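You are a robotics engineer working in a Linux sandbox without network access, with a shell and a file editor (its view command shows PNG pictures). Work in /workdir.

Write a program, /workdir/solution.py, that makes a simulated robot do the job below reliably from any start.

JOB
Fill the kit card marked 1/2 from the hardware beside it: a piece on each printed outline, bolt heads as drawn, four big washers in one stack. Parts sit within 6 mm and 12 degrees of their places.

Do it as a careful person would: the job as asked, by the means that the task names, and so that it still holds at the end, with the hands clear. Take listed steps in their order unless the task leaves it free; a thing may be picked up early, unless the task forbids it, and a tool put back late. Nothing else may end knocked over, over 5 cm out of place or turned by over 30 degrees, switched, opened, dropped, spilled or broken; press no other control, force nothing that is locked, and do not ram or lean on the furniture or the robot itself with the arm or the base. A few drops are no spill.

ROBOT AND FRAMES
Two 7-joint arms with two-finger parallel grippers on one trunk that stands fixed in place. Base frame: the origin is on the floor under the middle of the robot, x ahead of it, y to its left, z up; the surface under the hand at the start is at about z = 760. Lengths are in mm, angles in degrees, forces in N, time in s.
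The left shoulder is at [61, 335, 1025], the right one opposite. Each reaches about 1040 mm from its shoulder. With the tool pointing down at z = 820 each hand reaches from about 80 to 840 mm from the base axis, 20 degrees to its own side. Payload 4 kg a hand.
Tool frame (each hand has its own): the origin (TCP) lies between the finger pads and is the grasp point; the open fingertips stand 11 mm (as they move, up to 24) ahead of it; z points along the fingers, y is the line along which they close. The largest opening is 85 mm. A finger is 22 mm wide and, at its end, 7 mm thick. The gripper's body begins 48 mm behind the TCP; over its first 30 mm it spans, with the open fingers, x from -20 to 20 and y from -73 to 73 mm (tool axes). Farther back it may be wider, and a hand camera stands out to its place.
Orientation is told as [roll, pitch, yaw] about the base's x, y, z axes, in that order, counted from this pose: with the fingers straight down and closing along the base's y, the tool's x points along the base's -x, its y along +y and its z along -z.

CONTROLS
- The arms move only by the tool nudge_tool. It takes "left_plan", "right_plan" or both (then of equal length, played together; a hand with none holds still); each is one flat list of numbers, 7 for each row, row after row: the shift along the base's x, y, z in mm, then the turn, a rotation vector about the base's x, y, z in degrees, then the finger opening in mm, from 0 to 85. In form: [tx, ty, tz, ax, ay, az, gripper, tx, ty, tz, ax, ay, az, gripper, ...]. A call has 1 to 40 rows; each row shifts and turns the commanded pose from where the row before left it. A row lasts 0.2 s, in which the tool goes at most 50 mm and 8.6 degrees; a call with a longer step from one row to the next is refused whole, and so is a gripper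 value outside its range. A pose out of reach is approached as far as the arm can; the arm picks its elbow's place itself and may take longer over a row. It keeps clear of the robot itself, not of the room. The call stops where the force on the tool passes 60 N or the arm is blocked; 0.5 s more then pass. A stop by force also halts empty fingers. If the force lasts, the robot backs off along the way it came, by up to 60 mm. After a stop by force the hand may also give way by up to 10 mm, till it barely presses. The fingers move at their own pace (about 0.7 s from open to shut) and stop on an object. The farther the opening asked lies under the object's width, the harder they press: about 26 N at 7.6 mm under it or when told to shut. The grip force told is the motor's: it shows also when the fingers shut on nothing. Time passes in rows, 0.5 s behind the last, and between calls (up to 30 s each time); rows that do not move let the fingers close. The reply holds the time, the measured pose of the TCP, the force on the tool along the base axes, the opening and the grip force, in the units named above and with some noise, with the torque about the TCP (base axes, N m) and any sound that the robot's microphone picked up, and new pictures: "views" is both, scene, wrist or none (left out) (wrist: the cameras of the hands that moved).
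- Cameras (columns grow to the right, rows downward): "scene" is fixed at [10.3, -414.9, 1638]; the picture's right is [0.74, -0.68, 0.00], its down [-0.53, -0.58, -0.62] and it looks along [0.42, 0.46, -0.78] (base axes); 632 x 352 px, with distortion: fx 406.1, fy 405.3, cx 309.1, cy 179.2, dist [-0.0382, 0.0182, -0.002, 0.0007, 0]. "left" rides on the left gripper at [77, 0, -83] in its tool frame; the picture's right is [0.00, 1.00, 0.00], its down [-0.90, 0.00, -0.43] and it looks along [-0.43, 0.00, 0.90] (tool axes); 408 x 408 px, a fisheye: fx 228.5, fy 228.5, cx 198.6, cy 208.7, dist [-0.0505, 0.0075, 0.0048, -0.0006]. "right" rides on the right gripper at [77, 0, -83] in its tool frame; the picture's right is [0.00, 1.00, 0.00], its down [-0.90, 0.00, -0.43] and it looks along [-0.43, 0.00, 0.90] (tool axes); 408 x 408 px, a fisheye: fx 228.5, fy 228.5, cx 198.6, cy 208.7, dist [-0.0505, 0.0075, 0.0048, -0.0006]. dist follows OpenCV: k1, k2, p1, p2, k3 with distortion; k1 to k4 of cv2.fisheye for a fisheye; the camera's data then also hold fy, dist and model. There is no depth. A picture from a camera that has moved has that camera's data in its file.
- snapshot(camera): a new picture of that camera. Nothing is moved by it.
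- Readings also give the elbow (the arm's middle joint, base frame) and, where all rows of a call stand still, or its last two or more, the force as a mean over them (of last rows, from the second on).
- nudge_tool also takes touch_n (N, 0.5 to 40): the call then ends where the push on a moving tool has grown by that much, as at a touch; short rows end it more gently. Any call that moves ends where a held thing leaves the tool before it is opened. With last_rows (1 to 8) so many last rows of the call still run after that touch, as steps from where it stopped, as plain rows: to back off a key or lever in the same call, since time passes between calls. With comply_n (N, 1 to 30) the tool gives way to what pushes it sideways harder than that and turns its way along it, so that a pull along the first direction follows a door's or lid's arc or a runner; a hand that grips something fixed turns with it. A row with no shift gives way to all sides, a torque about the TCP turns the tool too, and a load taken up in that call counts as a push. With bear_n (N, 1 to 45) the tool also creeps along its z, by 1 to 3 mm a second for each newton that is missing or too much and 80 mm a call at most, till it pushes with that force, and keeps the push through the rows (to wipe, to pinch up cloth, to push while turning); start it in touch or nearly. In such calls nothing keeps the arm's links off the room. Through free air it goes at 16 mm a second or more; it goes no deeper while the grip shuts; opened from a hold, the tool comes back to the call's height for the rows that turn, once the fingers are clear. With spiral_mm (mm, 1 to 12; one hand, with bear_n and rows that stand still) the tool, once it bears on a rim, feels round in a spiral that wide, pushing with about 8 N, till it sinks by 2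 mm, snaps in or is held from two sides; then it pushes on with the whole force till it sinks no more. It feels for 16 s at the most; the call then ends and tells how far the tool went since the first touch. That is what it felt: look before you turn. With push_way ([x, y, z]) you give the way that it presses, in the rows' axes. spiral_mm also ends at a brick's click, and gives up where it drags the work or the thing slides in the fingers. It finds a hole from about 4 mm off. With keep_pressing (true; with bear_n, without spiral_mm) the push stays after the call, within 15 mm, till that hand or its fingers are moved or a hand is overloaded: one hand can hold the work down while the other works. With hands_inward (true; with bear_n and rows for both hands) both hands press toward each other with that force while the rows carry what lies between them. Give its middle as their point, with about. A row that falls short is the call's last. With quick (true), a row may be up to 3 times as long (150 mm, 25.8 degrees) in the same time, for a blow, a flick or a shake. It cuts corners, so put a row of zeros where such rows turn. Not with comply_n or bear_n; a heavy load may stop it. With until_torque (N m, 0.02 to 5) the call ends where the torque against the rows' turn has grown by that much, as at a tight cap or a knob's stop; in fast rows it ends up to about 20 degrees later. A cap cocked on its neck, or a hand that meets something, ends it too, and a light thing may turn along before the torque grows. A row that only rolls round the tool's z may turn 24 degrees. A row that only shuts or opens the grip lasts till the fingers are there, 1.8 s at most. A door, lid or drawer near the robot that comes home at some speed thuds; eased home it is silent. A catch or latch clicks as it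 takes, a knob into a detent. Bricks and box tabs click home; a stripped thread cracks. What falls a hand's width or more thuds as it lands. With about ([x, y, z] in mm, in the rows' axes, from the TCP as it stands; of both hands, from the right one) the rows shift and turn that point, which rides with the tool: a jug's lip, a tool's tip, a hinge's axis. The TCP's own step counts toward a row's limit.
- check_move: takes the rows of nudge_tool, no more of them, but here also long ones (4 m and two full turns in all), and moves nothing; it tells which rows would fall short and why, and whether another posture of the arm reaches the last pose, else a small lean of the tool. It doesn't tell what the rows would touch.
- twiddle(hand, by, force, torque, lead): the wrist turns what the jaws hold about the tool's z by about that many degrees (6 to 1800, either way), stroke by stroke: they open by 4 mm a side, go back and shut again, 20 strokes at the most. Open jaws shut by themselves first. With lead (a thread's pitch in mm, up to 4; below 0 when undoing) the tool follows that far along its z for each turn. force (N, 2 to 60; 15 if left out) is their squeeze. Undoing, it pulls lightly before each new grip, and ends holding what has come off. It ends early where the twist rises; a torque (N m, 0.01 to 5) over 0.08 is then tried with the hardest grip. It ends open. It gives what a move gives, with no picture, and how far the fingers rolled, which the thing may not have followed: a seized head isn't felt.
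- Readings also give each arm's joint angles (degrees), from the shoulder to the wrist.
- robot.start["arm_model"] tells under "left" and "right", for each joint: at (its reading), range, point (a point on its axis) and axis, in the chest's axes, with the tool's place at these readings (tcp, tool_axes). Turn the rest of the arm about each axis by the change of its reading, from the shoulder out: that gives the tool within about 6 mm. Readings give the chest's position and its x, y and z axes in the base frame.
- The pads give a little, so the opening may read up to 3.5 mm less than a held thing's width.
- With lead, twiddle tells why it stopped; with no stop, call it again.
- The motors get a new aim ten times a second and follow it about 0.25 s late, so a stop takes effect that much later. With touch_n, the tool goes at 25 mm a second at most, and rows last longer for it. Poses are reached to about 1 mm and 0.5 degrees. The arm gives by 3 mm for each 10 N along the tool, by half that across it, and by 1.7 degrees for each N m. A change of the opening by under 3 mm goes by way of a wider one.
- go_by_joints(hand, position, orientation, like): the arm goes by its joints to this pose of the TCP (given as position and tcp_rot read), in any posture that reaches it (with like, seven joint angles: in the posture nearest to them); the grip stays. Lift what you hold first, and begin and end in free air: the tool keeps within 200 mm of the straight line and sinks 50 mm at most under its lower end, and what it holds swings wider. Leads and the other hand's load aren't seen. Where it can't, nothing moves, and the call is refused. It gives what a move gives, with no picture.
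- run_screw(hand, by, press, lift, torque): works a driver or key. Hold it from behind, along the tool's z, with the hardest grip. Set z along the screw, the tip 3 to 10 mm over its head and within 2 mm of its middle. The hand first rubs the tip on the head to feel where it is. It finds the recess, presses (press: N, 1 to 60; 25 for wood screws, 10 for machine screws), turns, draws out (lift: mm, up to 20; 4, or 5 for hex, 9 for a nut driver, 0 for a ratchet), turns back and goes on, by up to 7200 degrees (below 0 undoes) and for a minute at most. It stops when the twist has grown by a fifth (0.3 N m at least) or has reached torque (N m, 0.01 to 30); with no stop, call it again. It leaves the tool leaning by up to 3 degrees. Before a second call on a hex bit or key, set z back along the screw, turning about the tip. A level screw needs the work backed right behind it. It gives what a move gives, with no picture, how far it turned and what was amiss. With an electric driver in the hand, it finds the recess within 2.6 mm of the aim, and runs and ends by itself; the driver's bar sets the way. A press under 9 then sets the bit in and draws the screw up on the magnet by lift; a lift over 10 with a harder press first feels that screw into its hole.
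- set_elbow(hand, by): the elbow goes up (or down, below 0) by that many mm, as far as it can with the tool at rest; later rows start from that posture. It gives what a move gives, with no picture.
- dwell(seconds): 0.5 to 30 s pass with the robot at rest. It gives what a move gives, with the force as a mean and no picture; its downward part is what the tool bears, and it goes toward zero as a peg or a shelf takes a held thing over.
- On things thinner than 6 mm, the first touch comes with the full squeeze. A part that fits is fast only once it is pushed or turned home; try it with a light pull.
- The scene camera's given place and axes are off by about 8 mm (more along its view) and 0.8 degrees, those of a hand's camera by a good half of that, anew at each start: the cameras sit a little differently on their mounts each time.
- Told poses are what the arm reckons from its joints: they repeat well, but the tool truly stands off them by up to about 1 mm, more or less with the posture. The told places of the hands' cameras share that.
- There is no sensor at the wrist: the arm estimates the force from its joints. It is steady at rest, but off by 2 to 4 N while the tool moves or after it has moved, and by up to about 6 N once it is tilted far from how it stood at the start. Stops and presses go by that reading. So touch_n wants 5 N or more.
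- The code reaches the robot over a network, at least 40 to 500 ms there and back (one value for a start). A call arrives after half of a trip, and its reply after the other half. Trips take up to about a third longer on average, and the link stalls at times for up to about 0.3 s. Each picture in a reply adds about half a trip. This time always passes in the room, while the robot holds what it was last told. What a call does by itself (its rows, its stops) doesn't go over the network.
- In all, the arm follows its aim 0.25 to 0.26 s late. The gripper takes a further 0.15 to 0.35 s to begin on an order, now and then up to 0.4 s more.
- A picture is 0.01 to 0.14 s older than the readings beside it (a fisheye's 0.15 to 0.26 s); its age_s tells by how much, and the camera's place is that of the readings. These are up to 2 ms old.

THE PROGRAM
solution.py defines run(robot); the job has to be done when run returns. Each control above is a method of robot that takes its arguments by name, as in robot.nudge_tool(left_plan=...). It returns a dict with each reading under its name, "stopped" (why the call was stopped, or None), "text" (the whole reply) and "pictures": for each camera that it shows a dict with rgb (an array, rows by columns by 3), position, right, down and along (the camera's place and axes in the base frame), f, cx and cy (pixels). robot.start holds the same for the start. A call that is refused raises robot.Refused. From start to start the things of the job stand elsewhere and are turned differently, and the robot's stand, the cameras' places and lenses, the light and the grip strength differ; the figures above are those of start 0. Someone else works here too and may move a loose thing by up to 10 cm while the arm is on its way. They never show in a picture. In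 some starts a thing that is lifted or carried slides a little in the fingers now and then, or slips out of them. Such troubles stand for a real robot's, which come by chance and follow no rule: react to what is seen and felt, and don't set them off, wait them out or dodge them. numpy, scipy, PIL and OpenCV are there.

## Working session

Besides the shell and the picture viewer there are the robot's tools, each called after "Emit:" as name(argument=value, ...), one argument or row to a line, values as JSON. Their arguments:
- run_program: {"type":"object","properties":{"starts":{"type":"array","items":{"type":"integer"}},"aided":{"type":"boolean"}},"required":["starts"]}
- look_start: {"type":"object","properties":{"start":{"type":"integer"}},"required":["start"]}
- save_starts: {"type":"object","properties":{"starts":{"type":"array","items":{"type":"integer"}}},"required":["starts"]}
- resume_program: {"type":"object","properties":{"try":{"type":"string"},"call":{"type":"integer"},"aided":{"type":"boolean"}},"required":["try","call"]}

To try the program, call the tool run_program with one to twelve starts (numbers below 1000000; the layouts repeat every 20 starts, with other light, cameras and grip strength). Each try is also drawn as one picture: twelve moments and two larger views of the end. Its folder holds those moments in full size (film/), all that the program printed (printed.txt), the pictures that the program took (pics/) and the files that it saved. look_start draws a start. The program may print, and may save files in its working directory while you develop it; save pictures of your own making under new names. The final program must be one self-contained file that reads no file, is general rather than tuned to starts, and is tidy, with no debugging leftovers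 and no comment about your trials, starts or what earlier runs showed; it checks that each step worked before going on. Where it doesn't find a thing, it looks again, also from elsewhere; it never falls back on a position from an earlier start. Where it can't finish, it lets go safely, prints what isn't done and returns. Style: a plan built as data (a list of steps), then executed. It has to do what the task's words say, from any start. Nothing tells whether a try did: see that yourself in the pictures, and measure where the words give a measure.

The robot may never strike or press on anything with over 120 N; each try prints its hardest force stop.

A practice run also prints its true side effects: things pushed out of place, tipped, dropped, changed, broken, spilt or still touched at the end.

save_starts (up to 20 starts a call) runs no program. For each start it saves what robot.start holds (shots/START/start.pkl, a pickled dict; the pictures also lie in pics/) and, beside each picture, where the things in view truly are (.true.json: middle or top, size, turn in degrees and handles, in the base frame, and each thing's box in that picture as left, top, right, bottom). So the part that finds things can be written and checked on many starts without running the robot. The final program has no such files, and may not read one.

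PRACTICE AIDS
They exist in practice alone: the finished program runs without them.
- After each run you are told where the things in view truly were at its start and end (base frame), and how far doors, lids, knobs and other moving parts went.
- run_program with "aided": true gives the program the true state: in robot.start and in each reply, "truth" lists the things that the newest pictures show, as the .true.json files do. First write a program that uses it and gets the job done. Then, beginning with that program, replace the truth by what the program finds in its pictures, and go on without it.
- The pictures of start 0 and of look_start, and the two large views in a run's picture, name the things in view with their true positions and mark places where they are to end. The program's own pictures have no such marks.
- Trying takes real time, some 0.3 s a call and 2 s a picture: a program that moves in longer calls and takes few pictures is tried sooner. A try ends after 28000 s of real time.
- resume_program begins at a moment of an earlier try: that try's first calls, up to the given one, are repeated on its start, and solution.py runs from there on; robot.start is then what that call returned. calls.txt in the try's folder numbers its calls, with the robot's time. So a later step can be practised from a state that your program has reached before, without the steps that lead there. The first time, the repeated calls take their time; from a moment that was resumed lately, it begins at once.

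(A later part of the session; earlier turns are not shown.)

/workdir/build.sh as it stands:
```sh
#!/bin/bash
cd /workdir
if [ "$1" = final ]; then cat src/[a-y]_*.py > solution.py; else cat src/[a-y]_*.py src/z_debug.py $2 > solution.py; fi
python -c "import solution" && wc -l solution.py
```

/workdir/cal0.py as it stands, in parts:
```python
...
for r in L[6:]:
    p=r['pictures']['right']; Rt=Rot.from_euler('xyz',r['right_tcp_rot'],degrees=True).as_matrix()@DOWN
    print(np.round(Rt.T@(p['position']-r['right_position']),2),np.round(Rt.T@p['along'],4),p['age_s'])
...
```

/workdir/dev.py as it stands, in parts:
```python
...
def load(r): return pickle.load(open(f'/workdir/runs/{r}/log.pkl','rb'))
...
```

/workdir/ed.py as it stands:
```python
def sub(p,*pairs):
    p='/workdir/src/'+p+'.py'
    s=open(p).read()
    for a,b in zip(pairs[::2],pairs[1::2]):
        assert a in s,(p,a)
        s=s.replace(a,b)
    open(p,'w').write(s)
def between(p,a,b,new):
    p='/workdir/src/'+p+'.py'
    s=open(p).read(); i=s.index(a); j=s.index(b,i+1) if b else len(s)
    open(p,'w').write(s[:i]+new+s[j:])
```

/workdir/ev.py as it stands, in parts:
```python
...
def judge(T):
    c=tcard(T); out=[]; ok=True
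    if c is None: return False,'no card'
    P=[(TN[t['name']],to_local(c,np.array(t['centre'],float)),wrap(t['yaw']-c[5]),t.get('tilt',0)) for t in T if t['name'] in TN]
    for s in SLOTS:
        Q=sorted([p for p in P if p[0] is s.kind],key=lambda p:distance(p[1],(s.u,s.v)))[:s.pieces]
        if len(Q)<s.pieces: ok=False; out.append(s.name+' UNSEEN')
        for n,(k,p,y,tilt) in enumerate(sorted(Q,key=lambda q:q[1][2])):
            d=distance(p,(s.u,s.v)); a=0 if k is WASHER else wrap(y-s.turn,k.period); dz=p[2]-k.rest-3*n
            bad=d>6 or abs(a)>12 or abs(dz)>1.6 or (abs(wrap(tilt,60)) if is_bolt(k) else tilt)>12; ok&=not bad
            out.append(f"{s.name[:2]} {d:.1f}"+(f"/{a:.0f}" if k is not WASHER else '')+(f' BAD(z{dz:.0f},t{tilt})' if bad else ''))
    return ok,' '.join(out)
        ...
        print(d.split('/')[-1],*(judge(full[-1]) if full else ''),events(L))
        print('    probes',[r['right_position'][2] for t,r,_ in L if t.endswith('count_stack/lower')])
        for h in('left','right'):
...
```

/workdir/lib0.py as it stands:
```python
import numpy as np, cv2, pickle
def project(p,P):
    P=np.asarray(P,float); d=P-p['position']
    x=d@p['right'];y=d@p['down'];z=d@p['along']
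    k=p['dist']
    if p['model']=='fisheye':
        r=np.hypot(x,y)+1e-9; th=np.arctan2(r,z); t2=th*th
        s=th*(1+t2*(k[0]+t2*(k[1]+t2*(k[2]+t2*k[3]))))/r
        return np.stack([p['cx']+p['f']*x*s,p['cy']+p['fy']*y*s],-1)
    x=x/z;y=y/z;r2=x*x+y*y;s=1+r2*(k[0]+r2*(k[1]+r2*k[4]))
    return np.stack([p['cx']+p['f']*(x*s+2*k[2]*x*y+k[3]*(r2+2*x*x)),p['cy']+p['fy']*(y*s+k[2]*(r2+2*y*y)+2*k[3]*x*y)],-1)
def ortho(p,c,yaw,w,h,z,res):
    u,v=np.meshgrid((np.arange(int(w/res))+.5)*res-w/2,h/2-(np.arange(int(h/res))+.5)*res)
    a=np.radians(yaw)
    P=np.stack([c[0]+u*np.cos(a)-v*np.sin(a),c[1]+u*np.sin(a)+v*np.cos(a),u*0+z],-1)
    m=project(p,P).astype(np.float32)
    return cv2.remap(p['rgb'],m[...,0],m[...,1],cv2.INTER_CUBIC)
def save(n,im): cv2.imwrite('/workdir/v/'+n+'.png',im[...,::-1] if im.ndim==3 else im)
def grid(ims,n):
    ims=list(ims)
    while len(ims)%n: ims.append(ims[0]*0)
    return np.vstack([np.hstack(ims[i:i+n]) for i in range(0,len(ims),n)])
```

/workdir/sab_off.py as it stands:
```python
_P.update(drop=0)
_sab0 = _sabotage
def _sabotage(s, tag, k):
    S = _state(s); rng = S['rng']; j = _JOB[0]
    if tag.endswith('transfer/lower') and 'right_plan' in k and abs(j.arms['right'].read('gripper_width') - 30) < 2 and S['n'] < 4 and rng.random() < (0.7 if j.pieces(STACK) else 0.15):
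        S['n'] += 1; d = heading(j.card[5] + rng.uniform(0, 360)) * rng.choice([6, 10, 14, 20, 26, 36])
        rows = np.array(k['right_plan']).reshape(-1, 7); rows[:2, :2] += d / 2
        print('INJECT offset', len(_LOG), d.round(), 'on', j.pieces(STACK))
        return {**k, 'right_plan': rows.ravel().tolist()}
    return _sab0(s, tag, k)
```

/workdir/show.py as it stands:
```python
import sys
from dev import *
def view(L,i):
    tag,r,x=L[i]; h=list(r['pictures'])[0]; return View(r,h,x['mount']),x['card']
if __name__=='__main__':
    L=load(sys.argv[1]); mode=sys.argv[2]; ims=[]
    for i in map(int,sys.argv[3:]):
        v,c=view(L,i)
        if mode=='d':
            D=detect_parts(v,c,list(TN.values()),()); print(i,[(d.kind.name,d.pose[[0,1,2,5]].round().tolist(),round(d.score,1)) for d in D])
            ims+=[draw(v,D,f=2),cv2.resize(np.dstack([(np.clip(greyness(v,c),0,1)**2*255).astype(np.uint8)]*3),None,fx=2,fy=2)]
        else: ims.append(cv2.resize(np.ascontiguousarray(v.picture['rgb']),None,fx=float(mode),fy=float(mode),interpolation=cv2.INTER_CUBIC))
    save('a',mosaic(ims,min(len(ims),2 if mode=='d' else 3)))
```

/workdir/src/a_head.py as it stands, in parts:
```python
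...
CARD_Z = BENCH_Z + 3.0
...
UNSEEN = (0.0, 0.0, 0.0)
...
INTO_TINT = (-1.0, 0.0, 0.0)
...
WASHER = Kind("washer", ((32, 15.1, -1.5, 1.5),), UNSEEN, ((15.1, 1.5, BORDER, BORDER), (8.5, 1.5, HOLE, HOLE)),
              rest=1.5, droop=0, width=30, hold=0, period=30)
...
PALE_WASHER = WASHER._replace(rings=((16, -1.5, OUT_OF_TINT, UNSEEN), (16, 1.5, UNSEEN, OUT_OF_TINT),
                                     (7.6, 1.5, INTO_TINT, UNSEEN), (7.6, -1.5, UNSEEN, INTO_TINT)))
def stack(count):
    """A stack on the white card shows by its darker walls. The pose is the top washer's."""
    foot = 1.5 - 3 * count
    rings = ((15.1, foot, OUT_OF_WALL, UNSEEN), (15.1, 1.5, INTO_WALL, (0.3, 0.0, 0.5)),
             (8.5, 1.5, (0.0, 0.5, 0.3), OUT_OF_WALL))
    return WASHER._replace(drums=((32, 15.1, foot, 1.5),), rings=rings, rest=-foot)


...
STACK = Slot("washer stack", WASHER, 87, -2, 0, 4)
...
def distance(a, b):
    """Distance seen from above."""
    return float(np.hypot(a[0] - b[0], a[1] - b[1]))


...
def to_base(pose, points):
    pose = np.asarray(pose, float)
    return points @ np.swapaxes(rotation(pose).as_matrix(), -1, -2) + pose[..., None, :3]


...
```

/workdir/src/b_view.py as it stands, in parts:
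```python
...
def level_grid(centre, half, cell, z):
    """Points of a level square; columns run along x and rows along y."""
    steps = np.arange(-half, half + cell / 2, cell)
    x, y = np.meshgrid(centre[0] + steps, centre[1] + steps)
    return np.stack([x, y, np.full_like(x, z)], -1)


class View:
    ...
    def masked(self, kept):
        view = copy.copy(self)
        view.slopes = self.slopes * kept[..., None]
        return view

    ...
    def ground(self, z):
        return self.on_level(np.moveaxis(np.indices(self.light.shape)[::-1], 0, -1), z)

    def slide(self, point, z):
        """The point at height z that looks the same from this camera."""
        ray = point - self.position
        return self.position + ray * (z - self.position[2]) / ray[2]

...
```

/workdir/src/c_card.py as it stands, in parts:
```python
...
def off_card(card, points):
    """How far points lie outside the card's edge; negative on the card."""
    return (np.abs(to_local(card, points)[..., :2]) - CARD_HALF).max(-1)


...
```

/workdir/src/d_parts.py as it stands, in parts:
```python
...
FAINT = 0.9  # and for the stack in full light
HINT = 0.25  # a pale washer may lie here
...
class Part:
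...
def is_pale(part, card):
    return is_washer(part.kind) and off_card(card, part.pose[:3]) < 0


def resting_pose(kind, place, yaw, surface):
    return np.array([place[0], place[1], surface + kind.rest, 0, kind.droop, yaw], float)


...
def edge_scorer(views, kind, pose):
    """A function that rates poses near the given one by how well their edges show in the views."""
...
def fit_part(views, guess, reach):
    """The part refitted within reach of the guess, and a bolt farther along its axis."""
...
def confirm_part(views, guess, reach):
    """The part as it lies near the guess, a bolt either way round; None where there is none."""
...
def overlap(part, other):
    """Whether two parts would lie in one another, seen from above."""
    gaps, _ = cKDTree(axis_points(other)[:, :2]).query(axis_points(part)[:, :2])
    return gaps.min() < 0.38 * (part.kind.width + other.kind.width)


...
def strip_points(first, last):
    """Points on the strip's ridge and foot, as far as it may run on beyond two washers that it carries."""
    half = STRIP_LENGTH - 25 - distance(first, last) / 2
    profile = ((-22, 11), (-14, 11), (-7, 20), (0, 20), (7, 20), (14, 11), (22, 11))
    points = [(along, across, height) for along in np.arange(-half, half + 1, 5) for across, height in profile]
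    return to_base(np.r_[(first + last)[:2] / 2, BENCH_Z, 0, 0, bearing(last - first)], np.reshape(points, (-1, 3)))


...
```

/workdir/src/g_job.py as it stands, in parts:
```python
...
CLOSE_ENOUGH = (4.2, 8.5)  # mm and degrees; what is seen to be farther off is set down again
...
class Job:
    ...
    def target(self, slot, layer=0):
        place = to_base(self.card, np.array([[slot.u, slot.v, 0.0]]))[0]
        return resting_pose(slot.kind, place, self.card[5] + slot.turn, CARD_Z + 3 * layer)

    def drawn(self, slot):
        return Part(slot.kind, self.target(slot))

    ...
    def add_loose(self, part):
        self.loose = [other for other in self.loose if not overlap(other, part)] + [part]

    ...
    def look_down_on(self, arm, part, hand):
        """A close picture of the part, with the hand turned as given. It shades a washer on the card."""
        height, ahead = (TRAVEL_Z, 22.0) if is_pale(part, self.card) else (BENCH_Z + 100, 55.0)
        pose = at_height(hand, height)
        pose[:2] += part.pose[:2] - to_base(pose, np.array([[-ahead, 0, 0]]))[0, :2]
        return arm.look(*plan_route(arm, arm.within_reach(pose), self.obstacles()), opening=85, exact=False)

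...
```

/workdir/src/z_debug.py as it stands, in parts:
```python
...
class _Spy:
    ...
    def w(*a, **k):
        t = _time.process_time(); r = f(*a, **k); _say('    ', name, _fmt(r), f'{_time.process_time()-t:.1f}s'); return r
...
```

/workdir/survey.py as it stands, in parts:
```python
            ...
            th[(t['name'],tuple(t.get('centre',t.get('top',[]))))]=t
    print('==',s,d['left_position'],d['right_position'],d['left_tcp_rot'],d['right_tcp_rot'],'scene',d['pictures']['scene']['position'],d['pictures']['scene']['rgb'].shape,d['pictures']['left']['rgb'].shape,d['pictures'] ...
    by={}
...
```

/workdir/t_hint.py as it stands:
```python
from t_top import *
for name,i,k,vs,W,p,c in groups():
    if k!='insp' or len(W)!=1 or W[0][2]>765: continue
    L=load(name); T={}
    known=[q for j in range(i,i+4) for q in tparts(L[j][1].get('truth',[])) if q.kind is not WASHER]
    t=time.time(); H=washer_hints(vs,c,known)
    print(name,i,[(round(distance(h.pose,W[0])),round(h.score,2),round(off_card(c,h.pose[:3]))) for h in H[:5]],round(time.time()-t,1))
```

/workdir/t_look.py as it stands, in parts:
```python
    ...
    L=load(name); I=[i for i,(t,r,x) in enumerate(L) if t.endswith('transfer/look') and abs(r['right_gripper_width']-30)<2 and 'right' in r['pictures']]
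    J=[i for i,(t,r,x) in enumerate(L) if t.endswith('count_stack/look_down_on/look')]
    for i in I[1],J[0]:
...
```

View /workdir/v/a.png

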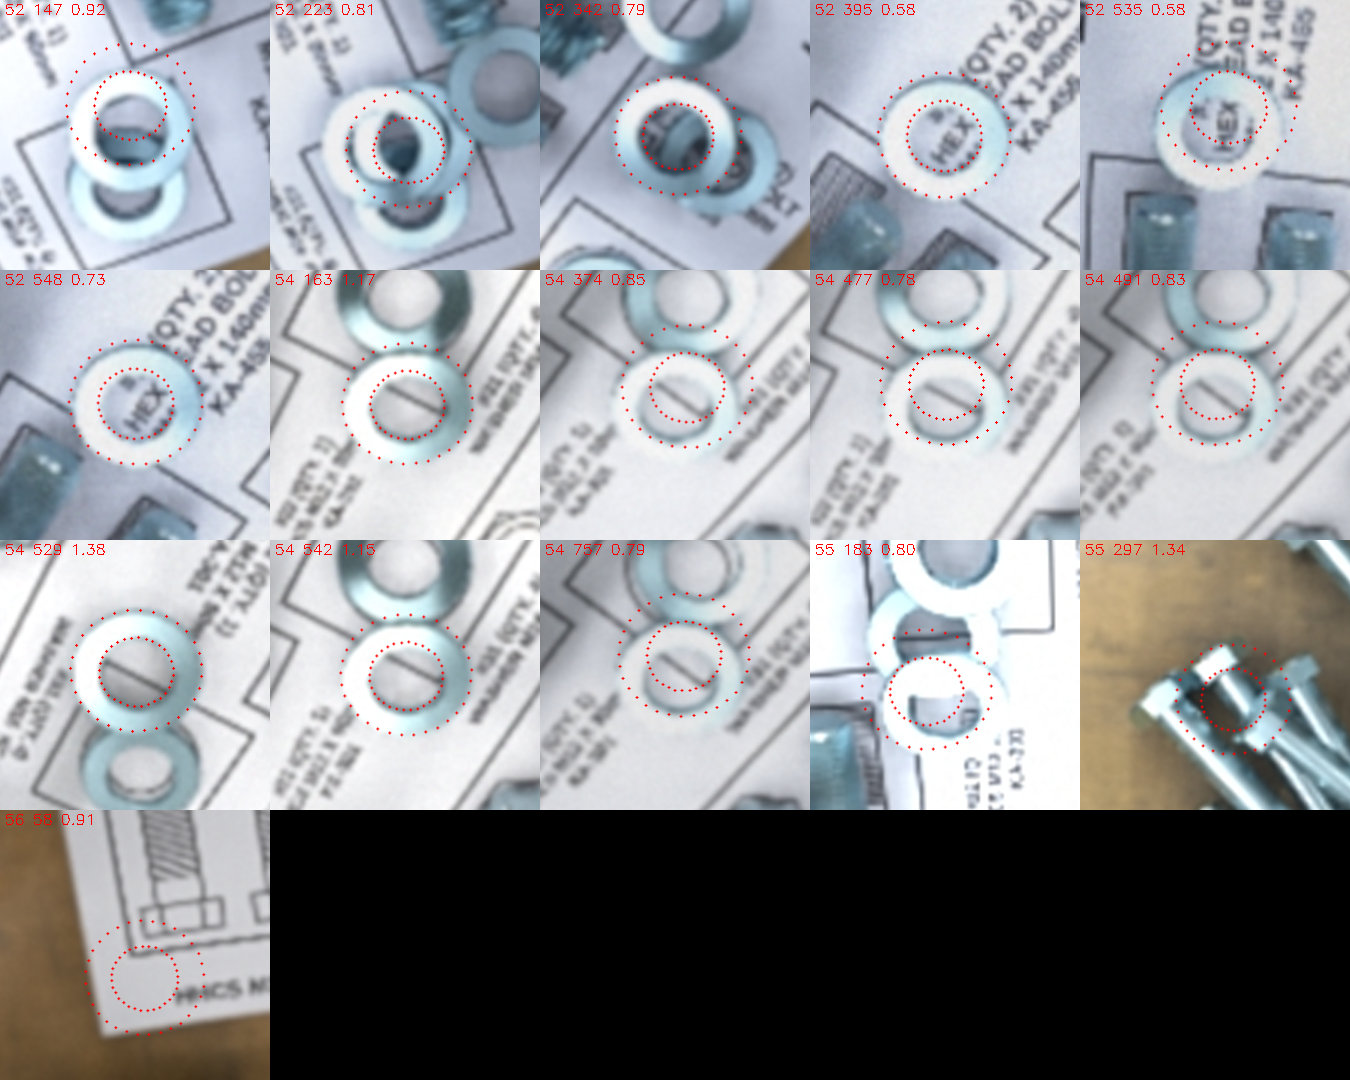

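```bash
cd /workdir && grep -nE "detect_parts|confirm_part|^5[0-9] " runs/024_start56/out.txt | sed -n 1,60p | grep -E "stubby|^[0-9]+:5[6-9] " | cut -c1-190 | head -20
cat > t_set2.py <<'E'
import sys
from dev import *
from show import view
S=[]
for d in sorted(sum([glob.glob(f'/workdir/runs/{a}*') for a in sys.argv[1:]],[])):
    if not os.path.exists(d+'/log.pkl'): continue
    L=pickle.load(open(d+'/log.pkl','rb')); seen=[]
    for i,(tag,r,x) in enumerate(L):
        if not r['pictures'] or x is None or x['card'] is None or 'look_down_on' not in tag: continue
        h=list(r['pictures'])[0]; hand=np.r_[r[h+'_position'],r[h+'_tcp_rot']]
        if hand[2]>840: continue
        p=to_base(hand,np.array([[-22.,0,0]]))[0]
        W=sorted([np.r_[t['centre'],t['tilt']] for t in r['truth'] if t['name']=='big washer' and distance(t['centre'],p)<70],key=lambda w:w[2])
        key=(h,tuple(np.round(hand[[0,1,5]]/8)),len(W),tuple(np.round(W[-1][:2]/5)) if W else ())
        if key in seen: continue
        seen.append(key); S.append((d.split('/')[-1],i,L[i],W,p))
pickle.dump(S,open('wset2.pkl','wb')); print(len(S))
E
python t_set2.py 023 024
cat > t_var.py <<'E'
from dev import *
from show import view
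def R4(o,i,ro=16,ri=7.6): return ((ro,-1.5,o,UNSEEN),(ro,1.5,UNSEEN,o),(ri,1.5,i,UNSEEN),(ri,-1.5,UNSEEN,i))
def TOP(o,i,ro=15.1,ri=8.5): return ((ro,1.5,o,o),(ri,1.5,i,i))
V={'plain':WASHER.rings,'pale':PALE_WASHER.rings,
 'pale+abs':R4((1,0,0.5),(-1,0,0.5)),
 'pale+topabs':R4((2,0,0),(-2,0,0))+TOP((0,0,1.5),(0,0,1.5)),
 'pale+toplight':R4((2,0,0),(-2,0,0))+TOP((0,-1,0),(0,1,0),14.7,8.9),
 'pale+both':R4((2,0,0),(-2,0,0))+TOP((0,-0.7,1),(0,0.7,1),14.8,8.8),
 'pale+both2':R4((2,0,0),(-2,0,0))+TOP((0,-1.2,1.2),(0,1.2,1.2),14.8,8.8),
 }
def test(V,show=None):
  RR={k:[] for k in V}
  for name,i,e,W,p in pickle.load(open('wset2.pkl','rb')):
    v,c=view([e],0); v=v.masked(off_card(c,v.ground(CARD_Z))<-3)
    tops=[w for w in W if not any(u[2]>w[2] and distance(u,w)<27 for u in W) and distance(w,p)<30 and off_card(c,w[:3])<-8]
    z=(max(w[2] for w in tops) if tops else 764)+0.4
    for key,rings in V.items():
        k=WASHER._replace(rings=rings); pose=np.r_[p[:2],z,0,0,0]
        G=level_grid(p,30,1.0,z).reshape(-1,3); s=edge_scorer([v],k,pose)(np.c_[G,np.zeros((len(G),3))])
        D=lambda w:np.linalg.norm(G[:,:2]-v.slide(w[:3],z)[:2],axis=1)
        far=np.min([D(w) for w in W],0)>5 if W else np.ones(len(G),bool)
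        RR[key].append((min([s[D(w)<3].max() for w in tops],default=np.nan),s[far].max() if W else np.nan,len(W),name,i))
  for key,R in RR.items():
    A=np.array([r[:2] for r in R]); f=lambda a,q:np.round(np.nanpercentile(a,q),2).tolist()
    print(key,'true',f(A[:,0],[0,3,10,50]),'false',f(A[:,1],[50,90,97,100]),'ratio',f(A[:,0]/A[:,1],[0,3,10,50]))
    if key==show: print([(round(r[0],2),round(r[1],2),r[2],r[3][2:3]+r[3][-2:],r[4]) for r in R if r[0]<1.3*r[1]])
if __name__=='__main__': test(V)
E
time python t_var.py
```

```text
100:     detect_parts (stubby bolt[414.7, -221.5, 767.8, 17.4]:2.76, stubby bolt[342.5, -220.8, 767.8, -8.4]:2.73) 0.3s
101:     confirm_part stubby bolt[414.7, -221.2, 767.8, 16.0]:2.89 0.0s
102:     detect_parts (stubby bolt[347.6, -275.6, 767.8, 21.1]:2.61, stubby bolt[414.2, -221.5, 767.8, 17.0]:2.83) 0.3s
103:     confirm_part stubby bolt[414.6, -221.1, 767.8, 16.5]:2.89 0.0s
104:     detect_parts (washer[537.3, -320.6, 781.5, 0.0]:3.08, stubby bolt[458.5, -297.0, 767.8, 331.9]:2.62, washer[541.3, -271.4, 781.5, 0.0]:3.06, stubby bolt[347.9, -275.8, 767.8, 17.4]:
105:     confirm_part stubby bolt[458.5, -297.0, 767.8, 331.9]:2.62 0.0s
107:     confirm_part stubby bolt[414.6, -221.2, 767.8, 16.8]:2.89 0.0s
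108:     detect_parts (stubby bolt[457.4, -296.7, 767.8, 330.5]:2.48, stubby bolt[348.5, -274.7, 767.8, 18.4]:2.74, stubby bolt[415.1, -220.5, 767.8, 17.4]:2.87, stubby bolt[343.3, -220.1, 7
109:     confirm_part stubby bolt[458.4, -297.0, 767.8, 331.4]:2.62 0.0s
110:     confirm_part stubby bolt[414.6, -221.1, 767.8, 16.5]:2.89 0.0s
113:     confirm_part stubby bolt[414.7, -221.5, 767.8, 17.0]:2.88 0.1s
123:56 improve/transfer/rise l 173.3 [399.4, -56.2, 826.2] [0.3, 0.1, 179.5] J [42, 42, -11, 90, 9, 49, -55] F [0.5, -1.2, -2.0] w 18.5  
124:57 improve/look_down_on/look l 175.4 [343.0, -55.4, 859.9] [0.0, -0.2, 179.7] J [46, 35, -11, 95, 8, 50, -60] F [-0.2, -0.4, -2.0] w 85.0  PIC
126:     confirm_part stubby bolt[375.9, 44.7, 770.8, 530.0]:1.51 0.1s
129:     confirm_part stubby bolt[397.0, -55.5, 770.8, 359.8]:2.70 0.1s
131:58 transfer/look_down_on/look l 178.6 [321.1, 54.1, 859.8] [0.1, 0.0, 170.2] J [36, 26, -14, 114, 9, 41, -46] F [-1.8, -1.7, 0.0] w 85.0  PIC
133:59 survey/look_from/look l 182.1 [491.3, 238.4, 929.7] [0.1, 0.0, 110.1] J [-10, 28, -32, 97, 17, 60, 42] F [-1.8, -1.2, 0.0] w 85.0  PIC
148
plain true [0.22, 0.33, 0.54, 1.5] false [0.77, 0.98, 1.12, 1.34] ratio [0.32, 0.42, 0.73, 1.88]
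pale true [0.05, 0.48, 0.62, 1.1] false [0.5, 0.68, 0.76, 0.92] ratio [0.1, 0.91, 1.22, 1.95]
pale+abs true [0.36, 0.6, 0.83, 1.43] false [0.79, 0.98, 1.09, 1.29] ratio [0.49, 0.87, 1.15, 1.67]
pale+topabs true [0.69, 0.91, 1.1, 1.7] false [0.95, 1.15, 1.26, 1.46] ratio [0.78, 1.06, 1.21, 1.79]
pale+toplight true [0.62, 0.69, 0.84, 1.29] false [0.51, 0.65, 0.69, 0.83] ratio [1.17, 1.27, 1.48, 2.34]
pale+both true [0.99, 1.11, 1.22, 1.58] false [0.74, 0.91, 0.98, 1.11] ratio [1.28, 1.4, 1.55, 2.09]
pale+both2 true [1.01, 1.2, 1.27, 1.72] false [0.8, 1.01, 1.08, 1.26] ratio [1.13, 1.22, 1.4, 2.21]
real	1m44.316s
user	2m24.641s
sys	0m16.900s
```

```bash
cd /workdir && cat > t_var2.py <<'E'
from t_var import *
def TOP2(on,of,i_n,i_f,ro=14.8,ri=8.8): return ((ro,1.5,on,of),(ri,1.5,i_n,i_f))
V={'a':R4((2,0,0),(-2,0,0))+TOP((0,-0.7,1),(0,0.7,1),14.8,8.8),
 'b':R4((2,0,0),(-2,0,0))+TOP((0,-0.9,0.7),(0,0.9,0.7),14.8,8.8),
 'c':R4((2,0,0),(-2,0,0))+TOP((0,-0.8,0.8),(0,0.8,0.8),14.5,9),
 'd':R4((2,0,0),(-2,0,0),15.7,8)+TOP((0,-0.8,0.8),(0,0.8,0.8),14.8,8.8),
 'e':R4((2,0,0),(-2,0,0))+TOP((0,-0.7,0.7),(0,1.3,1),14.8,8.8),
 'f':R4((2,0.3,0),(-2,-0.3,0))+TOP((0,-0.8,0.8),(0,0.8,0.8),14.8,8.8),
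}
test(V,'a')
E
python t_var2.py
```

```text
a true [0.99, 1.11, 1.22, 1.58] false [0.74, 0.91, 0.98, 1.11] ratio [1.28, 1.4, 1.55, 2.09]
[(np.float64(1.43), np.float64(1.11), 1, '350', 176), (np.float64(1.26), np.float64(0.99), 2, '456', 156)]
b true [0.93, 1.03, 1.1, 1.47] false [0.66, 0.83, 0.89, 0.95] ratio [1.21, 1.32, 1.53, 2.18]
c true [1.0, 1.07, 1.16, 1.53] false [0.7, 0.87, 0.95, 1.04] ratio [1.14, 1.31, 1.56, 2.21]
d true [0.75, 0.96, 1.2, 1.64] false [0.65, 0.83, 0.88, 1.0] ratio [1.22, 1.38, 1.69, 2.36]
e true [0.96, 1.1, 1.19, 1.58] false [0.7, 0.89, 0.97, 1.02] ratio [1.2, 1.3, 1.51, 2.21]
f true [0.97, 1.08, 1.24, 1.58] false [0.72, 0.89, 0.99, 1.1] ratio [1.22, 1.4, 1.55, 2.16]
```

```bash
cd /workdir && cat > /tmp/e.py <<'E'
from ed import sub, between
sub('a_head','''INTO_TINT = (-1.0, 0.0, 0.0)
OUT_OF_TINT = (1.0, 0.0, 0.0)
''','''INTO_TINT = (-2.0, 0.0, 0.0)
OUT_OF_TINT = (2.0, 0.0, 0.0)
INTO_SHINE = (0.0, 1.3, 1.0)
OUT_OF_SHINE = (0.0, -0.7, 0.7)
''',
'''Kind = namedtuple("Kind", "name drums border rings rest droop width hold period")
''','''# sure: the edge score from which a fit counts as the part.
SURE = 1.5
Kind = namedtuple("Kind", "name drums border rings rest droop width hold period sure", defaults=(SURE,))
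''',
'rings=rings, rest=-foot)','rings=rings, rest=-foot, sure=0.9)')
between('a_head',"# Out of the hand's shade",'def stack(','''# On the card, a washer shows by little more than the tint of its walls and the shine of its top.
PALE_WASHER = WASHER._replace(sure=1.05, rings=(
    (15.9, -1.5, OUT_OF_TINT, UNSEEN), (15.9, 1.5, UNSEEN, OUT_OF_TINT), (14.8, 1.5, OUT_OF_SHINE, OUT_OF_SHINE),
    (7.7, 1.5, INTO_TINT, UNSEEN), (7.7, -1.5, UNSEEN, INTO_TINT), (8.8, 1.5, INTO_SHINE, INTO_SHINE)))


''')
between('d_parts','SURE = 1.5','LEANING_LEVELS','''HINT = 0.45  # edge score from which a pale washer is worth a close look
''')
between('d_parts','def is_pale(','def resting_pose(','')
sub('d_parts','return fit if fit.score > SURE else None','return fit if fit.score > fit.kind.sure else None',
'def triangulate(views, view, part, card):','def triangulate(views, view, part):',
'if part.kind is WASHER and not is_pale(part, card):','if part.kind is WASHER:',
'''                yield Part(kind, resting''','''                look = PALE_WASHER if kind is WASHER and on_card else kind
                yield Part(look, resting''')
between('d_parts','def washer_hints(','def strip_points(','''def pale_washers(views, card, poses, reach):
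    """The best fit near each pose, the likeliest first. The card's own edge is left out of the views."""
    views = [view.masked(off_card(card, view.ground(CARD_Z)) < -4) for view in views]
    return sorted((fit_part(views, Part(PALE_WASHER, pose), reach) for pose in poses), key=merit, reverse=True)


def washer_hints(views, card, known):
    """The places on the card's free ground that look most like a washer."""
    tiles = to_base(card, np.array(list(itertools.product(range(-105, 106, 30), range(-75, 76, 30), [0])), float))
    hints = []
    for fit in pale_washers(views, card, [resting_pose(WASHER, tile, 0, CARD_Z) for tile in tiles], 15):
        if fit.score > HINT and not any(overlap(fit, part) for part in known + hints):
            hints.append(fit)
    return hints


def askew_washer(view, card, top, leeway):
    """A washer that reaches over the stack, but lies farther than leeway from the place of its top."""
    around = [top + [x, y, 0, 0, 0, 0] for x, y in itertools.product((-20, 0, 20), repeat=2)]
    for fit in pale_washers([view], card, around, 10):
        if fit.score > fit.kind.sure and leeway < distance(fit.pose, top) < WASHER.width + 2:
            return Part(fit.kind, resting_pose(WASHER, fit.pose, 0, CARD_Z), fit.score)
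    return None


''')
sub('g_job','if is_pale(part, self.card) else','if part.kind is PALE_WASHER else',
'if is_pale(part, self.card) or','if part.kind is PALE_WASHER or',
'triangulate(views, view, part, self.card)','triangulate(views, view, part)',
'view = self.look_down_on(arm, self.drawn(STACK), arm.aim)','view = self.look_down_on(arm, Part(PALE_WASHER, self.target(STACK)), arm.aim)',
'''        askew = askew_washer(view, self.target(STACK, max(count - 1, 0)), 8 if count > 1 else CLOSE_ENOUGH[0])
''','''        top = self.target(STACK, max(count - 1, 0))
        askew = askew_washer(view, self.card, top, 8 if count > 1 else CLOSE_ENOUGH[0])
''',
'self.add_loose(Part(WASHER, resting_pose(WASHER, askew.pose, 0, CARD_Z), askew.score))','self.add_loose(askew)',
'''                    fit = fit_part(views, self.placed[slot], 6)
                    self.squared &= fit.score > FAINT and distance(fit.pose, self.target(slot)) < CLOSE_ENOUGH[0]
''','''                    seen = confirm_part(views, self.placed[slot], 6)
                    self.squared &= seen is not None and distance(seen.pose, self.target(slot)) < CLOSE_ENOUGH[0]
''')
E
PYTHONPATH=. python /tmp/e.py && grep -n "FAINT\|is_pale\|HALF_SH" src/*; sed -i 's/^for name,i,k,vs/import dev; dev.HINT=0\nfor name,i,k,vs/' t_hint.py; python t_hint.py | tail -16
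cat > t_ask.py <<'E'
from dev import *
from show import view
for d in sorted(glob.glob('runs/02[34]*')):
    L=pickle.load(open(d+'/log.pkl','rb')); out=[]; last=None
    for i,(tag,r,x) in enumerate(L):
        if tag!='count_stack/look_down_on/look': continue
        j=next(j for j in range(i,i+6) if L[j][0].endswith('count_stack/lower')); c=L[j][2]['card']; p=to_base(c,np.array([[87.,-2,0]]))[0]
        W=sorted([t['centre'] for t in r['truth'] if t['name']=='big washer' and distance(t['centre'],p)<33],key=lambda w:w[2])
        key=(tuple(round(distance(w,p)/3) for w in W),round(r['right_tcp_rot'][2]/10),round(r['left_tcp_rot'][2]/10))
        if key==last: continue
        last=key
        n=sum(distance(w,p)<24 for w in W); v,_=view(L,i)
        a=askew_washer(v,c,resting_pose(WASHER,p,0,CARD_Z+3*max(n-1,0)),8 if n>1 else 4.2)
        out.append(f"{[round(distance(w,p)) for w in W]}"+(f"->{distance(a.pose,p):.0f}({a.score:.1f})" if a else ''))
    print(d[5:],' '.join(out).replace(', ',','))
E
python t_ask.py
```

```text
014_start45 275 [(0, 1.45, -33), (92, 0.29, -10), (57, 0.28, -90), (44, 0.27, -25)] 6.4
017_start45 130 [(1, 1.48, -30), (91, 0.31, -10), (50, 0.29, -22), (91, 0.28, -16), (51, 0.27, -20)] 6.7
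017_start46 113 [(1, 1.25, -32), (52, 0.3, -29), (60, 0.27, -31), (89, 0.25, -15), (50, 0.25, -81)] 6.2
017_start46 130 [(1, 1.09, -32), (179, 0.49, -28), (62, 0.33, -33), (52, 0.33, -29), (76, 0.32, -35)] 6.7
017_start46 148 [(1, 1.09, -31), (180, 0.52, -28), (52, 0.28, -28), (75, 0.27, -36), (61, 0.26, -30)] 6.1
017_start46 160 [(0, 0.99, -31), (92, 0.32, -11), (68, 0.24, -38), (47, 0.24, -31), (52, 0.22, -83)] 6.0
017_start46 176 [(1, 1.43, -25), (87, 0.6, -21), (82, 0.47, -17), (52, 0.29, -24), (49, 0.25, -74)] 6.2
017_start48 142 [(1, 2.29, -31), (84, 0.32, -16), (91, 0.32, -11), (57, 0.3, -89), (49, 0.29, -40)] 6.7
017_start48 155 [(1, 1.82, -31), (91, 0.35, -10), (89, 0.32, -15), (53, 0.3, -14), (53, 0.3, -84)] 6.4
017_start48 174 [(1, 2.01, -31), (88, 0.33, -16), (92, 0.31, -10), (53, 0.3, -47), (49, 0.3, -81)] 6.3
019_start44 146 [(0, 0.82, -31), (88, 0.25, -10), (47, 0.21, -29), (51, 0.21, -81), (62, 0.21, -31)] 6.3
019_start46 114 [(1, 1.43, -31), (57, 0.27, -30), (89, 0.27, -15), (52, 0.27, -29), (51, 0.26, -81)] 6.0
019_start46 132 [(1, 1.05, -31), (51, 0.31, -29), (62, 0.3, -31), (77, 0.29, -35), (59, 0.22, -89)] 6.2
019_start46 151 [(1, 1.23, -31), (61, 0.32, -31), (76, 0.29, -35), (53, 0.29, -28), (55, 0.23, -85)] 6.5
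019_start50 131 [(2, 0.9, -41), (64, 0.25, -22), (80, 0.25, -11), (42, 0.24, -21), (84, 0.23, -35)] 6.4
019_start50 150 [(1, 0.88, -40), (63, 0.25, -21), (99, 0.25, -15), (80, 0.24, -11), (42, 0.23, -20)] 6.3
023_start50 [7]->6(1.7) [] [10]->9(1.5) [11]->12(1.6) [3] [2,1] [2,1,2] [2,1,2,2] [1,0,0,0]
023_start52 [25]->26(1.4) [] [] [3] [3,7] [2,7,14]->15(1.1) [3,7,14]->14(1.3) [3,6,2] [3,6,2,1] [8,3,2,1]->8(1.4)
023_start53 [1] [1,6] [2,7,1] [1,7,1,11]->11(1.7) [0,1,1,1]
023_start61 [26]->26(2.2) [] [26]->26(1.8) [] [2] [2,1] [2,1,1] [2,2,0,2] [1,1,1,1]
024_start52 [1] [1,16]->15(1.8) [0,16]->16(1.9) [0,16,15]->17(1.6) [0,16,15]->16(1.4) [1,16,15]->15(1.7) [0,17,17]->17(1.2) [11,30,25]->24(2.0) [16]->17(1.2) [14]->13(1.5) [13]->12(1.5) [0] [1] [0] [1,3] [2,4,1] [1,3,0] [2,3,1] [1,3,1] [1,3,1] [2,3,1] [1,3,1] [1,4,1,0] [0,0,0,0]
024_start54 [2] [1,26]->26(1.7) [2,26]->26(1.7) [2,26]->26(1.8) [1,26]->26(1.8) [2,26]->27(1.9) [1,26]->27(1.9) [1,25]->27(1.9) [2,26]->28(1.9) [1,26]->28(1.9) [1,27]->27(1.5) [2,27]->27(1.8) [2,25]->27(1.8) [2,26]->28(1.7) [1,26]->27(1.8) [2,26]->27(1.8) [2,26]->27(1.4) [2,26]->28(1.8) [1,26]->26(1.9) [2,26]->28(1.9) [2,27]->27(1.3) [2,27]->28(1.8) [2,26]->26(2.0) [2,26]->28(2.0)
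024_start55 [1] [1,21]->20(1.9) [1,21]->21(1.2) [1,21,1] [1,22,1]->22(1.4)
024_start56 [0] [0,12]->11(2.2) [2,16]->14(1.1) [2,16]->15(1.2) [2,9]->10(1.9) [2,1] [2,1,15]->16(1.9) [2,3,1] [2,3,1,1] [1,1,1,1]
```

```bash
cd /workdir && sed -i 's/^HINT = 0.45/HINT = 0.55/' src/d_parts.py && sed -i 's/(abs(wrap(tilt,60)) if is_bolt(k) else tilt)>12/abs(wrap(tilt,60 if is_bolt(k) else 180))>12/' ev.py && ./build.sh dev "sabotage.py sab_off.py"
```

```text
1452 solution.py
```

Emit:
run_program(
  starts=[52,54,55,57],
  aided=true,
)

```text
start 52: the program ran to its end; ended at 859 s after 293 calls; force stops 0; side effects: none; picture: runs/025_start52/film.png
truly, at the start (base frame, mm): pivot hardware card middle [354.0, 84.0, 761.0], turned -94.0 degrees; thick pivot bolt middle [335.0, 275.0, 770.0], turned 3.0 degrees; thick pivot bolt middle [330.0, 335.0, 770.0], turned -2.0 degrees; handle bolt middle [346.0, 438.0, 768.0], turned 24.0 degrees; stubby bolt middle [242.0, -74.0, 768.0], turned -8.0 degrees; stubby bolt middle [279.0, -122.0, 768.0], turned 23.0 degrees; stubby bolt middle [319.0, -185.0, 768.0], turned -25.0 degrees; stubby bolt middle [347.0, -80.0, 768.0], turned 46.0 degrees; big lock nut middle [403.0, -270.0, 768.0], turned 18.0 degrees; big lock nut middle [389.0, -142.0, 768.0], turned 15.0 degrees; big washer middle [459.0, -110.0, 781.0], turned -87.0 degrees; big washer middle [462.0, -160.0, 781.0], turned -87.0 degrees; big washer middle [464.0, -210.0, 781.0], turned -87.0 degrees; big washer middle [467.0, -260.0, 781.0], turned -87.0 degrees; battery fan vanes middle [638.0, 392.0, 1025.0], turned to 0.0 degrees (shut 0.0, open 180.0); battery fan middle [612.0, 424.0, 959.0], turned 40.0 degrees
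truly, at the end (base frame, mm): pivot hardware card middle [354.0, 84.0, 761.0], turned -94.0 degrees; thick pivot bolt middle [420.0, 103.0, 773.0], turned -94.0 degrees; thick pivot bolt middle [384.0, 105.0, 773.0], turned -93.0 degrees; handle bolt middle [349.0, 134.0, 770.0], turned -94.0 degrees; stubby bolt middle [304.0, 151.0, 770.0], turned -3.0 degrees; stubby bolt middle [303.0, 123.0, 770.0], turned -3.0 degrees; stubby bolt middle [301.0, 94.0, 770.0], turned -4.0 degrees; stubby bolt middle [307.0, 179.0, 770.0], turned -4.0 degrees; big lock nut middle [288.0, 3.0, 771.0], turned 27.0 degrees; big lock nut middle [290.0, 44.0, 771.0], turned 26.0 degrees; big washer middle [347.0, -3.0, 764.0], turned -64.0 degrees; big washer middle [347.0, -3.0, 767.0], turned -81.0 degrees; big washer middle [347.0, -3.0, 773.0], turned -93.0 degrees; battery fan vanes middle [638.0, 392.0, 1025.0], turned to 0.0 degrees (shut 0.0, open 180.0); washer strip middle [463.0, -185.0, 770.0], turned -87.0 degrees; battery fan middle [612.0, 424.0, 959.0], turned 40.0 degrees
truly, parts that move: battery fan vanes turns from 0 (shut) to 180 (open) degrees: 0 at the start, 0 to 0 on the way, 0 at the end
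lock nut 1: the fingers are 26 mm apart where 24 mm were due; looking again
INJECT offset 142 [ -8. -25.] on 1
INJECT offset 155 [ 20. -17.] on 2
washer stack: the part is not on its outline; looking again
INJECT offset 180 [ 6. -8.] on 1
washer stack: the part is not on its outline; looking again
INJECT offset 206 [  6. -25.] on 1
washer stack: the part is not on its outline; looking again
The card is filled.
calls 294 pics 112

start 54: the program ran to its end; ended at 806 s after 304 calls; force stops 0; side effects: none; picture: runs/025_start54/film.png
truly, at the start (base frame, mm): pivot hardware card middle [443.0, -46.0, 761.0], turned -98.0 degrees; thick pivot bolt middle [435.0, 125.0, 770.0], turned 3.0 degrees; thick pivot bolt middle [502.0, 249.0, 770.0], turned 96.0 degrees; handle bolt middle [392.0, 280.0, 768.0], turned -162.0 degrees; stubby bolt middle [370.0, -229.0, 768.0], turned -3.0 degrees; stubby bolt middle [367.0, -294.0, 768.0], turned 9.0 degrees; stubby bolt middle [448.0, -298.0, 768.0], turned -21.0 degrees; stubby bolt middle [458.0, -225.0, 768.0], turned 29.0 degrees; big lock nut middle [406.0, -443.0, 768.0], turned -111.0 degrees; big lock nut middle [411.0, -387.0, 768.0], turned -68.0 degrees; big washer middle [564.0, -234.0, 781.0], turned -99.0 degrees; big washer middle [556.0, -283.0, 781.0], turned -99.0 degrees; big washer middle [548.0, -332.0, 781.0], turned -99.0 degrees; big washer middle [540.0, -382.0, 781.0], turned -99.0 degrees; washer strip middle [552.0, -308.0, 770.0], turned -99.0 degrees; small washer middle [615.0, -46.0, 765.0], turned 145.0 degrees
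truly, at the end (base frame, mm): pivot hardware card middle [443.0, -45.0, 761.0], turned -98.0 degrees; thick pivot bolt middle [511.0, -31.0, 773.0], turned -98.0 degrees; thick pivot bolt middle [474.0, -28.0, 773.0], turned -98.0 degrees; handle bolt middle [443.0, 6.0, 770.0], turned -98.0 degrees; stubby bolt middle [398.0, 25.0, 770.0], turned -8.0 degrees; stubby bolt middle [390.0, -31.0, 770.0], turned -8.0 degrees; stubby bolt middle [394.0, -4.0, 770.0], turned -8.0 degrees; stubby bolt middle [404.0, 54.0, 770.0], turned -8.0 degrees; big lock nut middle [370.0, -119.0, 771.0], turned -97.0 degrees; big lock nut middle [377.0, -79.0, 771.0], turned -38.0 degrees; big washer middle [429.0, -132.0, 764.0], turned -99.0 degrees; big washer middle [430.0, -132.0, 767.0], turned -81.0 degrees; big washer middle [429.0, -132.0, 770.0], turned -108.0 degrees; big washer middle [429.0, -132.0, 773.0], turned -99.0 degrees; washer strip middle [552.0, -308.0, 770.0], turned -99.0 degrees; battery fan vanes middle [739.0, 242.0, 1025.0], turned to 0.0 degrees (shut 0.0, open 180.0)
truly, parts that move: battery fan vanes turns from 0 (shut) to 180 (open) degrees: 0 at the start, 0 to 0 on the way, 0 at the end; battery fan speed dial turns from 0 (shut) to 120 (open) degrees: 0 at the start, 0 to 0 on the way, 0 at the end
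INJECT offset 117 [25.  7.] on 1
washer stack: the part is not on its outline; looking again
INJECT offset 143 [-9. 24.] on 1
washer stack: the part is not on its outline; looking again
INJECT offset 168 [-16.  12.] on 1
washer stack: the part is not on its outline; looking again
INJECT offset 194 [-16. -13.] on 0
washer stack: the part is not on its outline; looking again
The card is filled.
calls 305 pics 115

start 55: the program ran to its end; ended at 882 s after 291 calls; force stops 0; side effects: none; picture: runs/025_start55/film.png
truly, at the start (base frame, mm): pivot hardware card middle [445.0, -90.0, 761.0], turned -86.0 degrees; thick pivot bolt middle [444.0, 70.0, 770.0], turned 21.0 degrees; thick pivot bolt middle [430.0, 135.0, 770.0], turned -2.0 degrees; handle bolt middle [454.0, 242.0, 768.0], turned 144.0 degrees; stubby bolt middle [381.0, -286.0, 768.0], turned 4.0 degrees; stubby bolt middle [414.0, -346.0, 768.0], turned -6.0 degrees; stubby bolt middle [383.0, -395.0, 768.0], turned -2.0 degrees; stubby bolt middle [454.0, -268.0, 768.0], turned 22.0 degrees; big lock nut middle [459.0, -435.0, 768.0], turned -129.0 degrees; big lock nut middle [325.0, -359.0, 768.0], turned 115.0 degrees; big washer middle [542.0, -275.0, 781.0], turned -85.0 degrees; big washer middle [546.0, -325.0, 781.0], turned -85.0 degrees; big washer middle [550.0, -375.0, 781.0], turned -85.0 degrees; big washer middle [554.0, -425.0, 781.0], turned -85.0 degrees; thin long bolt middle [701.0, -590.0, 780.0], turned -42.0 degrees; thin long bolt middle [743.0, -571.0, 815.0], turned 109.0 degrees
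truly, at the end (base frame, mm): pivot hardware card middle [445.0, -90.0, 761.0], turned -86.0 degrees; thick pivot bolt middle [507.0, -61.0, 773.0], turned -86.0 degrees; thick pivot bolt middle [472.0, -63.0, 773.0], turned -86.0 degrees; handle bolt middle [434.0, -43.0, 770.0], turned -85.0 degrees; stubby bolt middle [386.0, -31.0, 770.0], turned 4.0 degrees; stubby bolt middle [388.0, -59.0, 770.0], turned 4.0 degrees; stubby bolt middle [391.0, -88.0, 770.0], turned 5.0 degrees; stubby bolt middle [385.0, -1.0, 770.0], turned 4.0 degrees; big lock nut middle [390.0, -178.0, 771.0], turned -146.0 degrees; big lock nut middle [386.0, -138.0, 771.0], turned 94.0 degrees; big washer middle [450.0, -177.0, 764.0], turned -98.0 degrees; big washer middle [450.0, -177.0, 767.0], turned -98.0 degrees; big washer middle [449.0, -177.0, 770.0], turned -106.0 degrees; big washer middle [450.0, -177.0, 773.0], turned -87.0 degrees; washer strip middle [548.0, -350.0, 770.0], turned -85.0 degrees; battery fan vanes middle [739.0, 192.0, 1025.0], turned to 0.0 degrees (shut 0.0, open 180.0)
truly, parts that move: battery fan vanes turns from 0 (shut) to 180 (open) degrees: 0 at the start, 0 to 0 on the way, 0 at the end; battery fan speed dial turns from 0 (shut) to 120 (open) degrees: 0 at the start, 0 to 0 on the way, 0 at the end
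INJECT offset 107 [-36.  -5.] on 1
washer stack: the part is not on its outline; looking again
INJECT offset 133 [ 6. 19.] on 1
washer stack: the part is not on its outline; looking again
INJECT offset 158 [  1. -26.] on 1
washer stack: the part is not on its outline; looking again
INJECT offset 197 [-14.   2.] on 2
washer stack: the part is not on its outline; looking again
The card is filled.
calls 292 pics 112

start 57: the program ran to its end; ended at 795 s after 284 calls; force stops 0; side effects: none; picture: runs/025_start57/film.png
truly, at the start (base frame, mm): pivot hardware card middle [403.0, -94.0, 761.0], turned -93.0 degrees; thick pivot bolt middle [385.0, 75.0, 770.0], turned 3.0 degrees; thick pivot bolt middle [351.0, 180.0, 770.0], turned 149.0 degrees; handle bolt middle [395.0, 284.0, 768.0], turned -152.0 degrees; stubby bolt middle [326.0, -283.0, 768.0], turned -10.0 degrees; stubby bolt middle [335.0, -328.0, 768.0], turned -8.0 degrees; stubby bolt middle [422.0, -403.0, 768.0], turned -19.0 degrees; stubby bolt middle [419.0, -280.0, 768.0], turned 17.0 degrees; big lock nut middle [442.0, -340.0, 768.0], turned 169.0 degrees; big lock nut middle [344.0, -462.0, 768.0], turned 127.0 degrees; big washer middle [499.0, -277.0, 781.0], turned -91.0 degrees; big washer middle [498.0, -327.0, 781.0], turned -91.0 degrees; big washer middle [497.0, -377.0, 781.0], turned -91.0 degrees; big washer middle [496.0, -427.0, 781.0], turned -91.0 degrees; washer strip middle [498.0, -352.0, 770.0], turned -91.0 degrees; reject bin middle [640.0, 25.0, 805.0], turned 90.0 degrees
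truly, at the end (base frame, mm): pivot hardware card middle [403.0, -94.0, 761.0], turned -93.0 degrees; thick pivot bolt middle [469.0, -74.0, 773.0], turned -93.0 degrees; thick pivot bolt middle [433.0, -72.0, 773.0], turned -93.0 degrees; handle bolt middle [399.0, -42.0, 770.0], turned -93.0 degrees; stubby bolt middle [352.0, -28.0, 770.0], turned -3.0 degrees; stubby bolt middle [352.0, -57.0, 770.0], turned -3.0 degrees; stubby bolt middle [350.0, -84.0, 770.0], turned -3.0 degrees; stubby bolt middle [356.0, 2.0, 770.0], turned -3.0 degrees; big lock nut middle [338.0, -135.0, 771.0], turned 147.0 degrees; big lock nut middle [337.0, -176.0, 771.0], turned 146.0 degrees; big washer middle [396.0, -181.0, 764.0], turned -86.0 degrees; big washer middle [396.0, -181.0, 767.0], turned -103.0 degrees; big washer middle [396.0, -180.0, 770.0], turned -79.0 degrees; big washer middle [395.0, -180.0, 773.0], turned -71.0 degrees; washer strip middle [496.0, -353.0, 770.0], turned -91.0 degrees; battery fan vanes middle [689.0, 192.0, 1025.0], turned to 0.0 degrees (shut 0.0, open 180.0)
truly, parts that move: battery fan vanes turns from 0 (shut) to 180 (open) degrees: 0 at the start, 0 to 0 on the way, 0 at the end
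INJECT offset 105 [  0. -10.] on 0
washer stack: the part is not on its outline; looking again
INJECT offset 144 [5. 4.] on 1
INJECT offset 157 [ -6. -12.] on 2
washer stack: the part is not on its outline; looking again
INJECT offset 195 [12. -7.] on 3
washer stack: the part is not on its outline; looking again
lock nut 1: the lock nut is no longer where it was seen; looking again
lock nut 1: the lock nut is no longer where it was seen; looking again
The card is filled.
calls 285 pics 119
```

```bash
cd /workdir && python ev.py 025 | grep -v "untwists" | cut -c1-400
```

```text
025_start52 True th 1.6/0 th 1.1/1 ha 1.5/0 st 1.6/0 st 0.9/1 st 0.5/1 st 0.5/0 lo 1.7/0 lo 1.9/1 wa 1.1 wa 1.1 wa 1.1 wa 1.1 []
    probes [789.5, 792.3, 789.5, 789.5, 792.2, 792.3, 789.5, 789.5, 792.6, 795.3, 798.2, 798.3]
025_start54 True th 2.5/0 th 2.9/0 ha 1.0/0 st 1.6/0 st 1.0/0 st 1.2/0 st 0.7/0 lo 1.4/0 lo 1.6/1 wa 1.1 wa 1.6 wa 1.1 wa 1.1 []
    probes [789.1, 789.4, 789.0, 789.3, 789.2, 792.0, 789.4, 792.0, 792.4, 795.1, 795.1, 794.9, 798.2, 797.9]
025_start55 True th 1.1/0 th 1.1/0 ha 3.4/1 st 0.4/0 st 1.3/0 st 0.7/0 st 0.4/1 lo 0.8/0 lo 1.4/0 wa 0.9 wa 0.9 wa 0.1 wa 0.9 []
    probes [789.5, 789.4, 789.3, 792.1, 792.4, 789.4, 789.4, 792.5, 795.4, 795.4, 795.3, 798.2, 798.2]
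025_start57 True th 1.9/0 th 0.5/0 ha 1.5/0 st 2.1/0 st 0.9/0 st 1.3/0 st 1.3/0 lo 1.5/0 lo 0.5/-1 wa 0.5 wa 0.5 wa 0.9 wa 1.6 [(154, 'washer strip', [-2.0, -1.0, 0.0])]
    probes [789.5, 789.6, 789.6, 792.5, 795.4, 795.3, 795.4, 798.4, 795.5, 798.2, 798.3]
```

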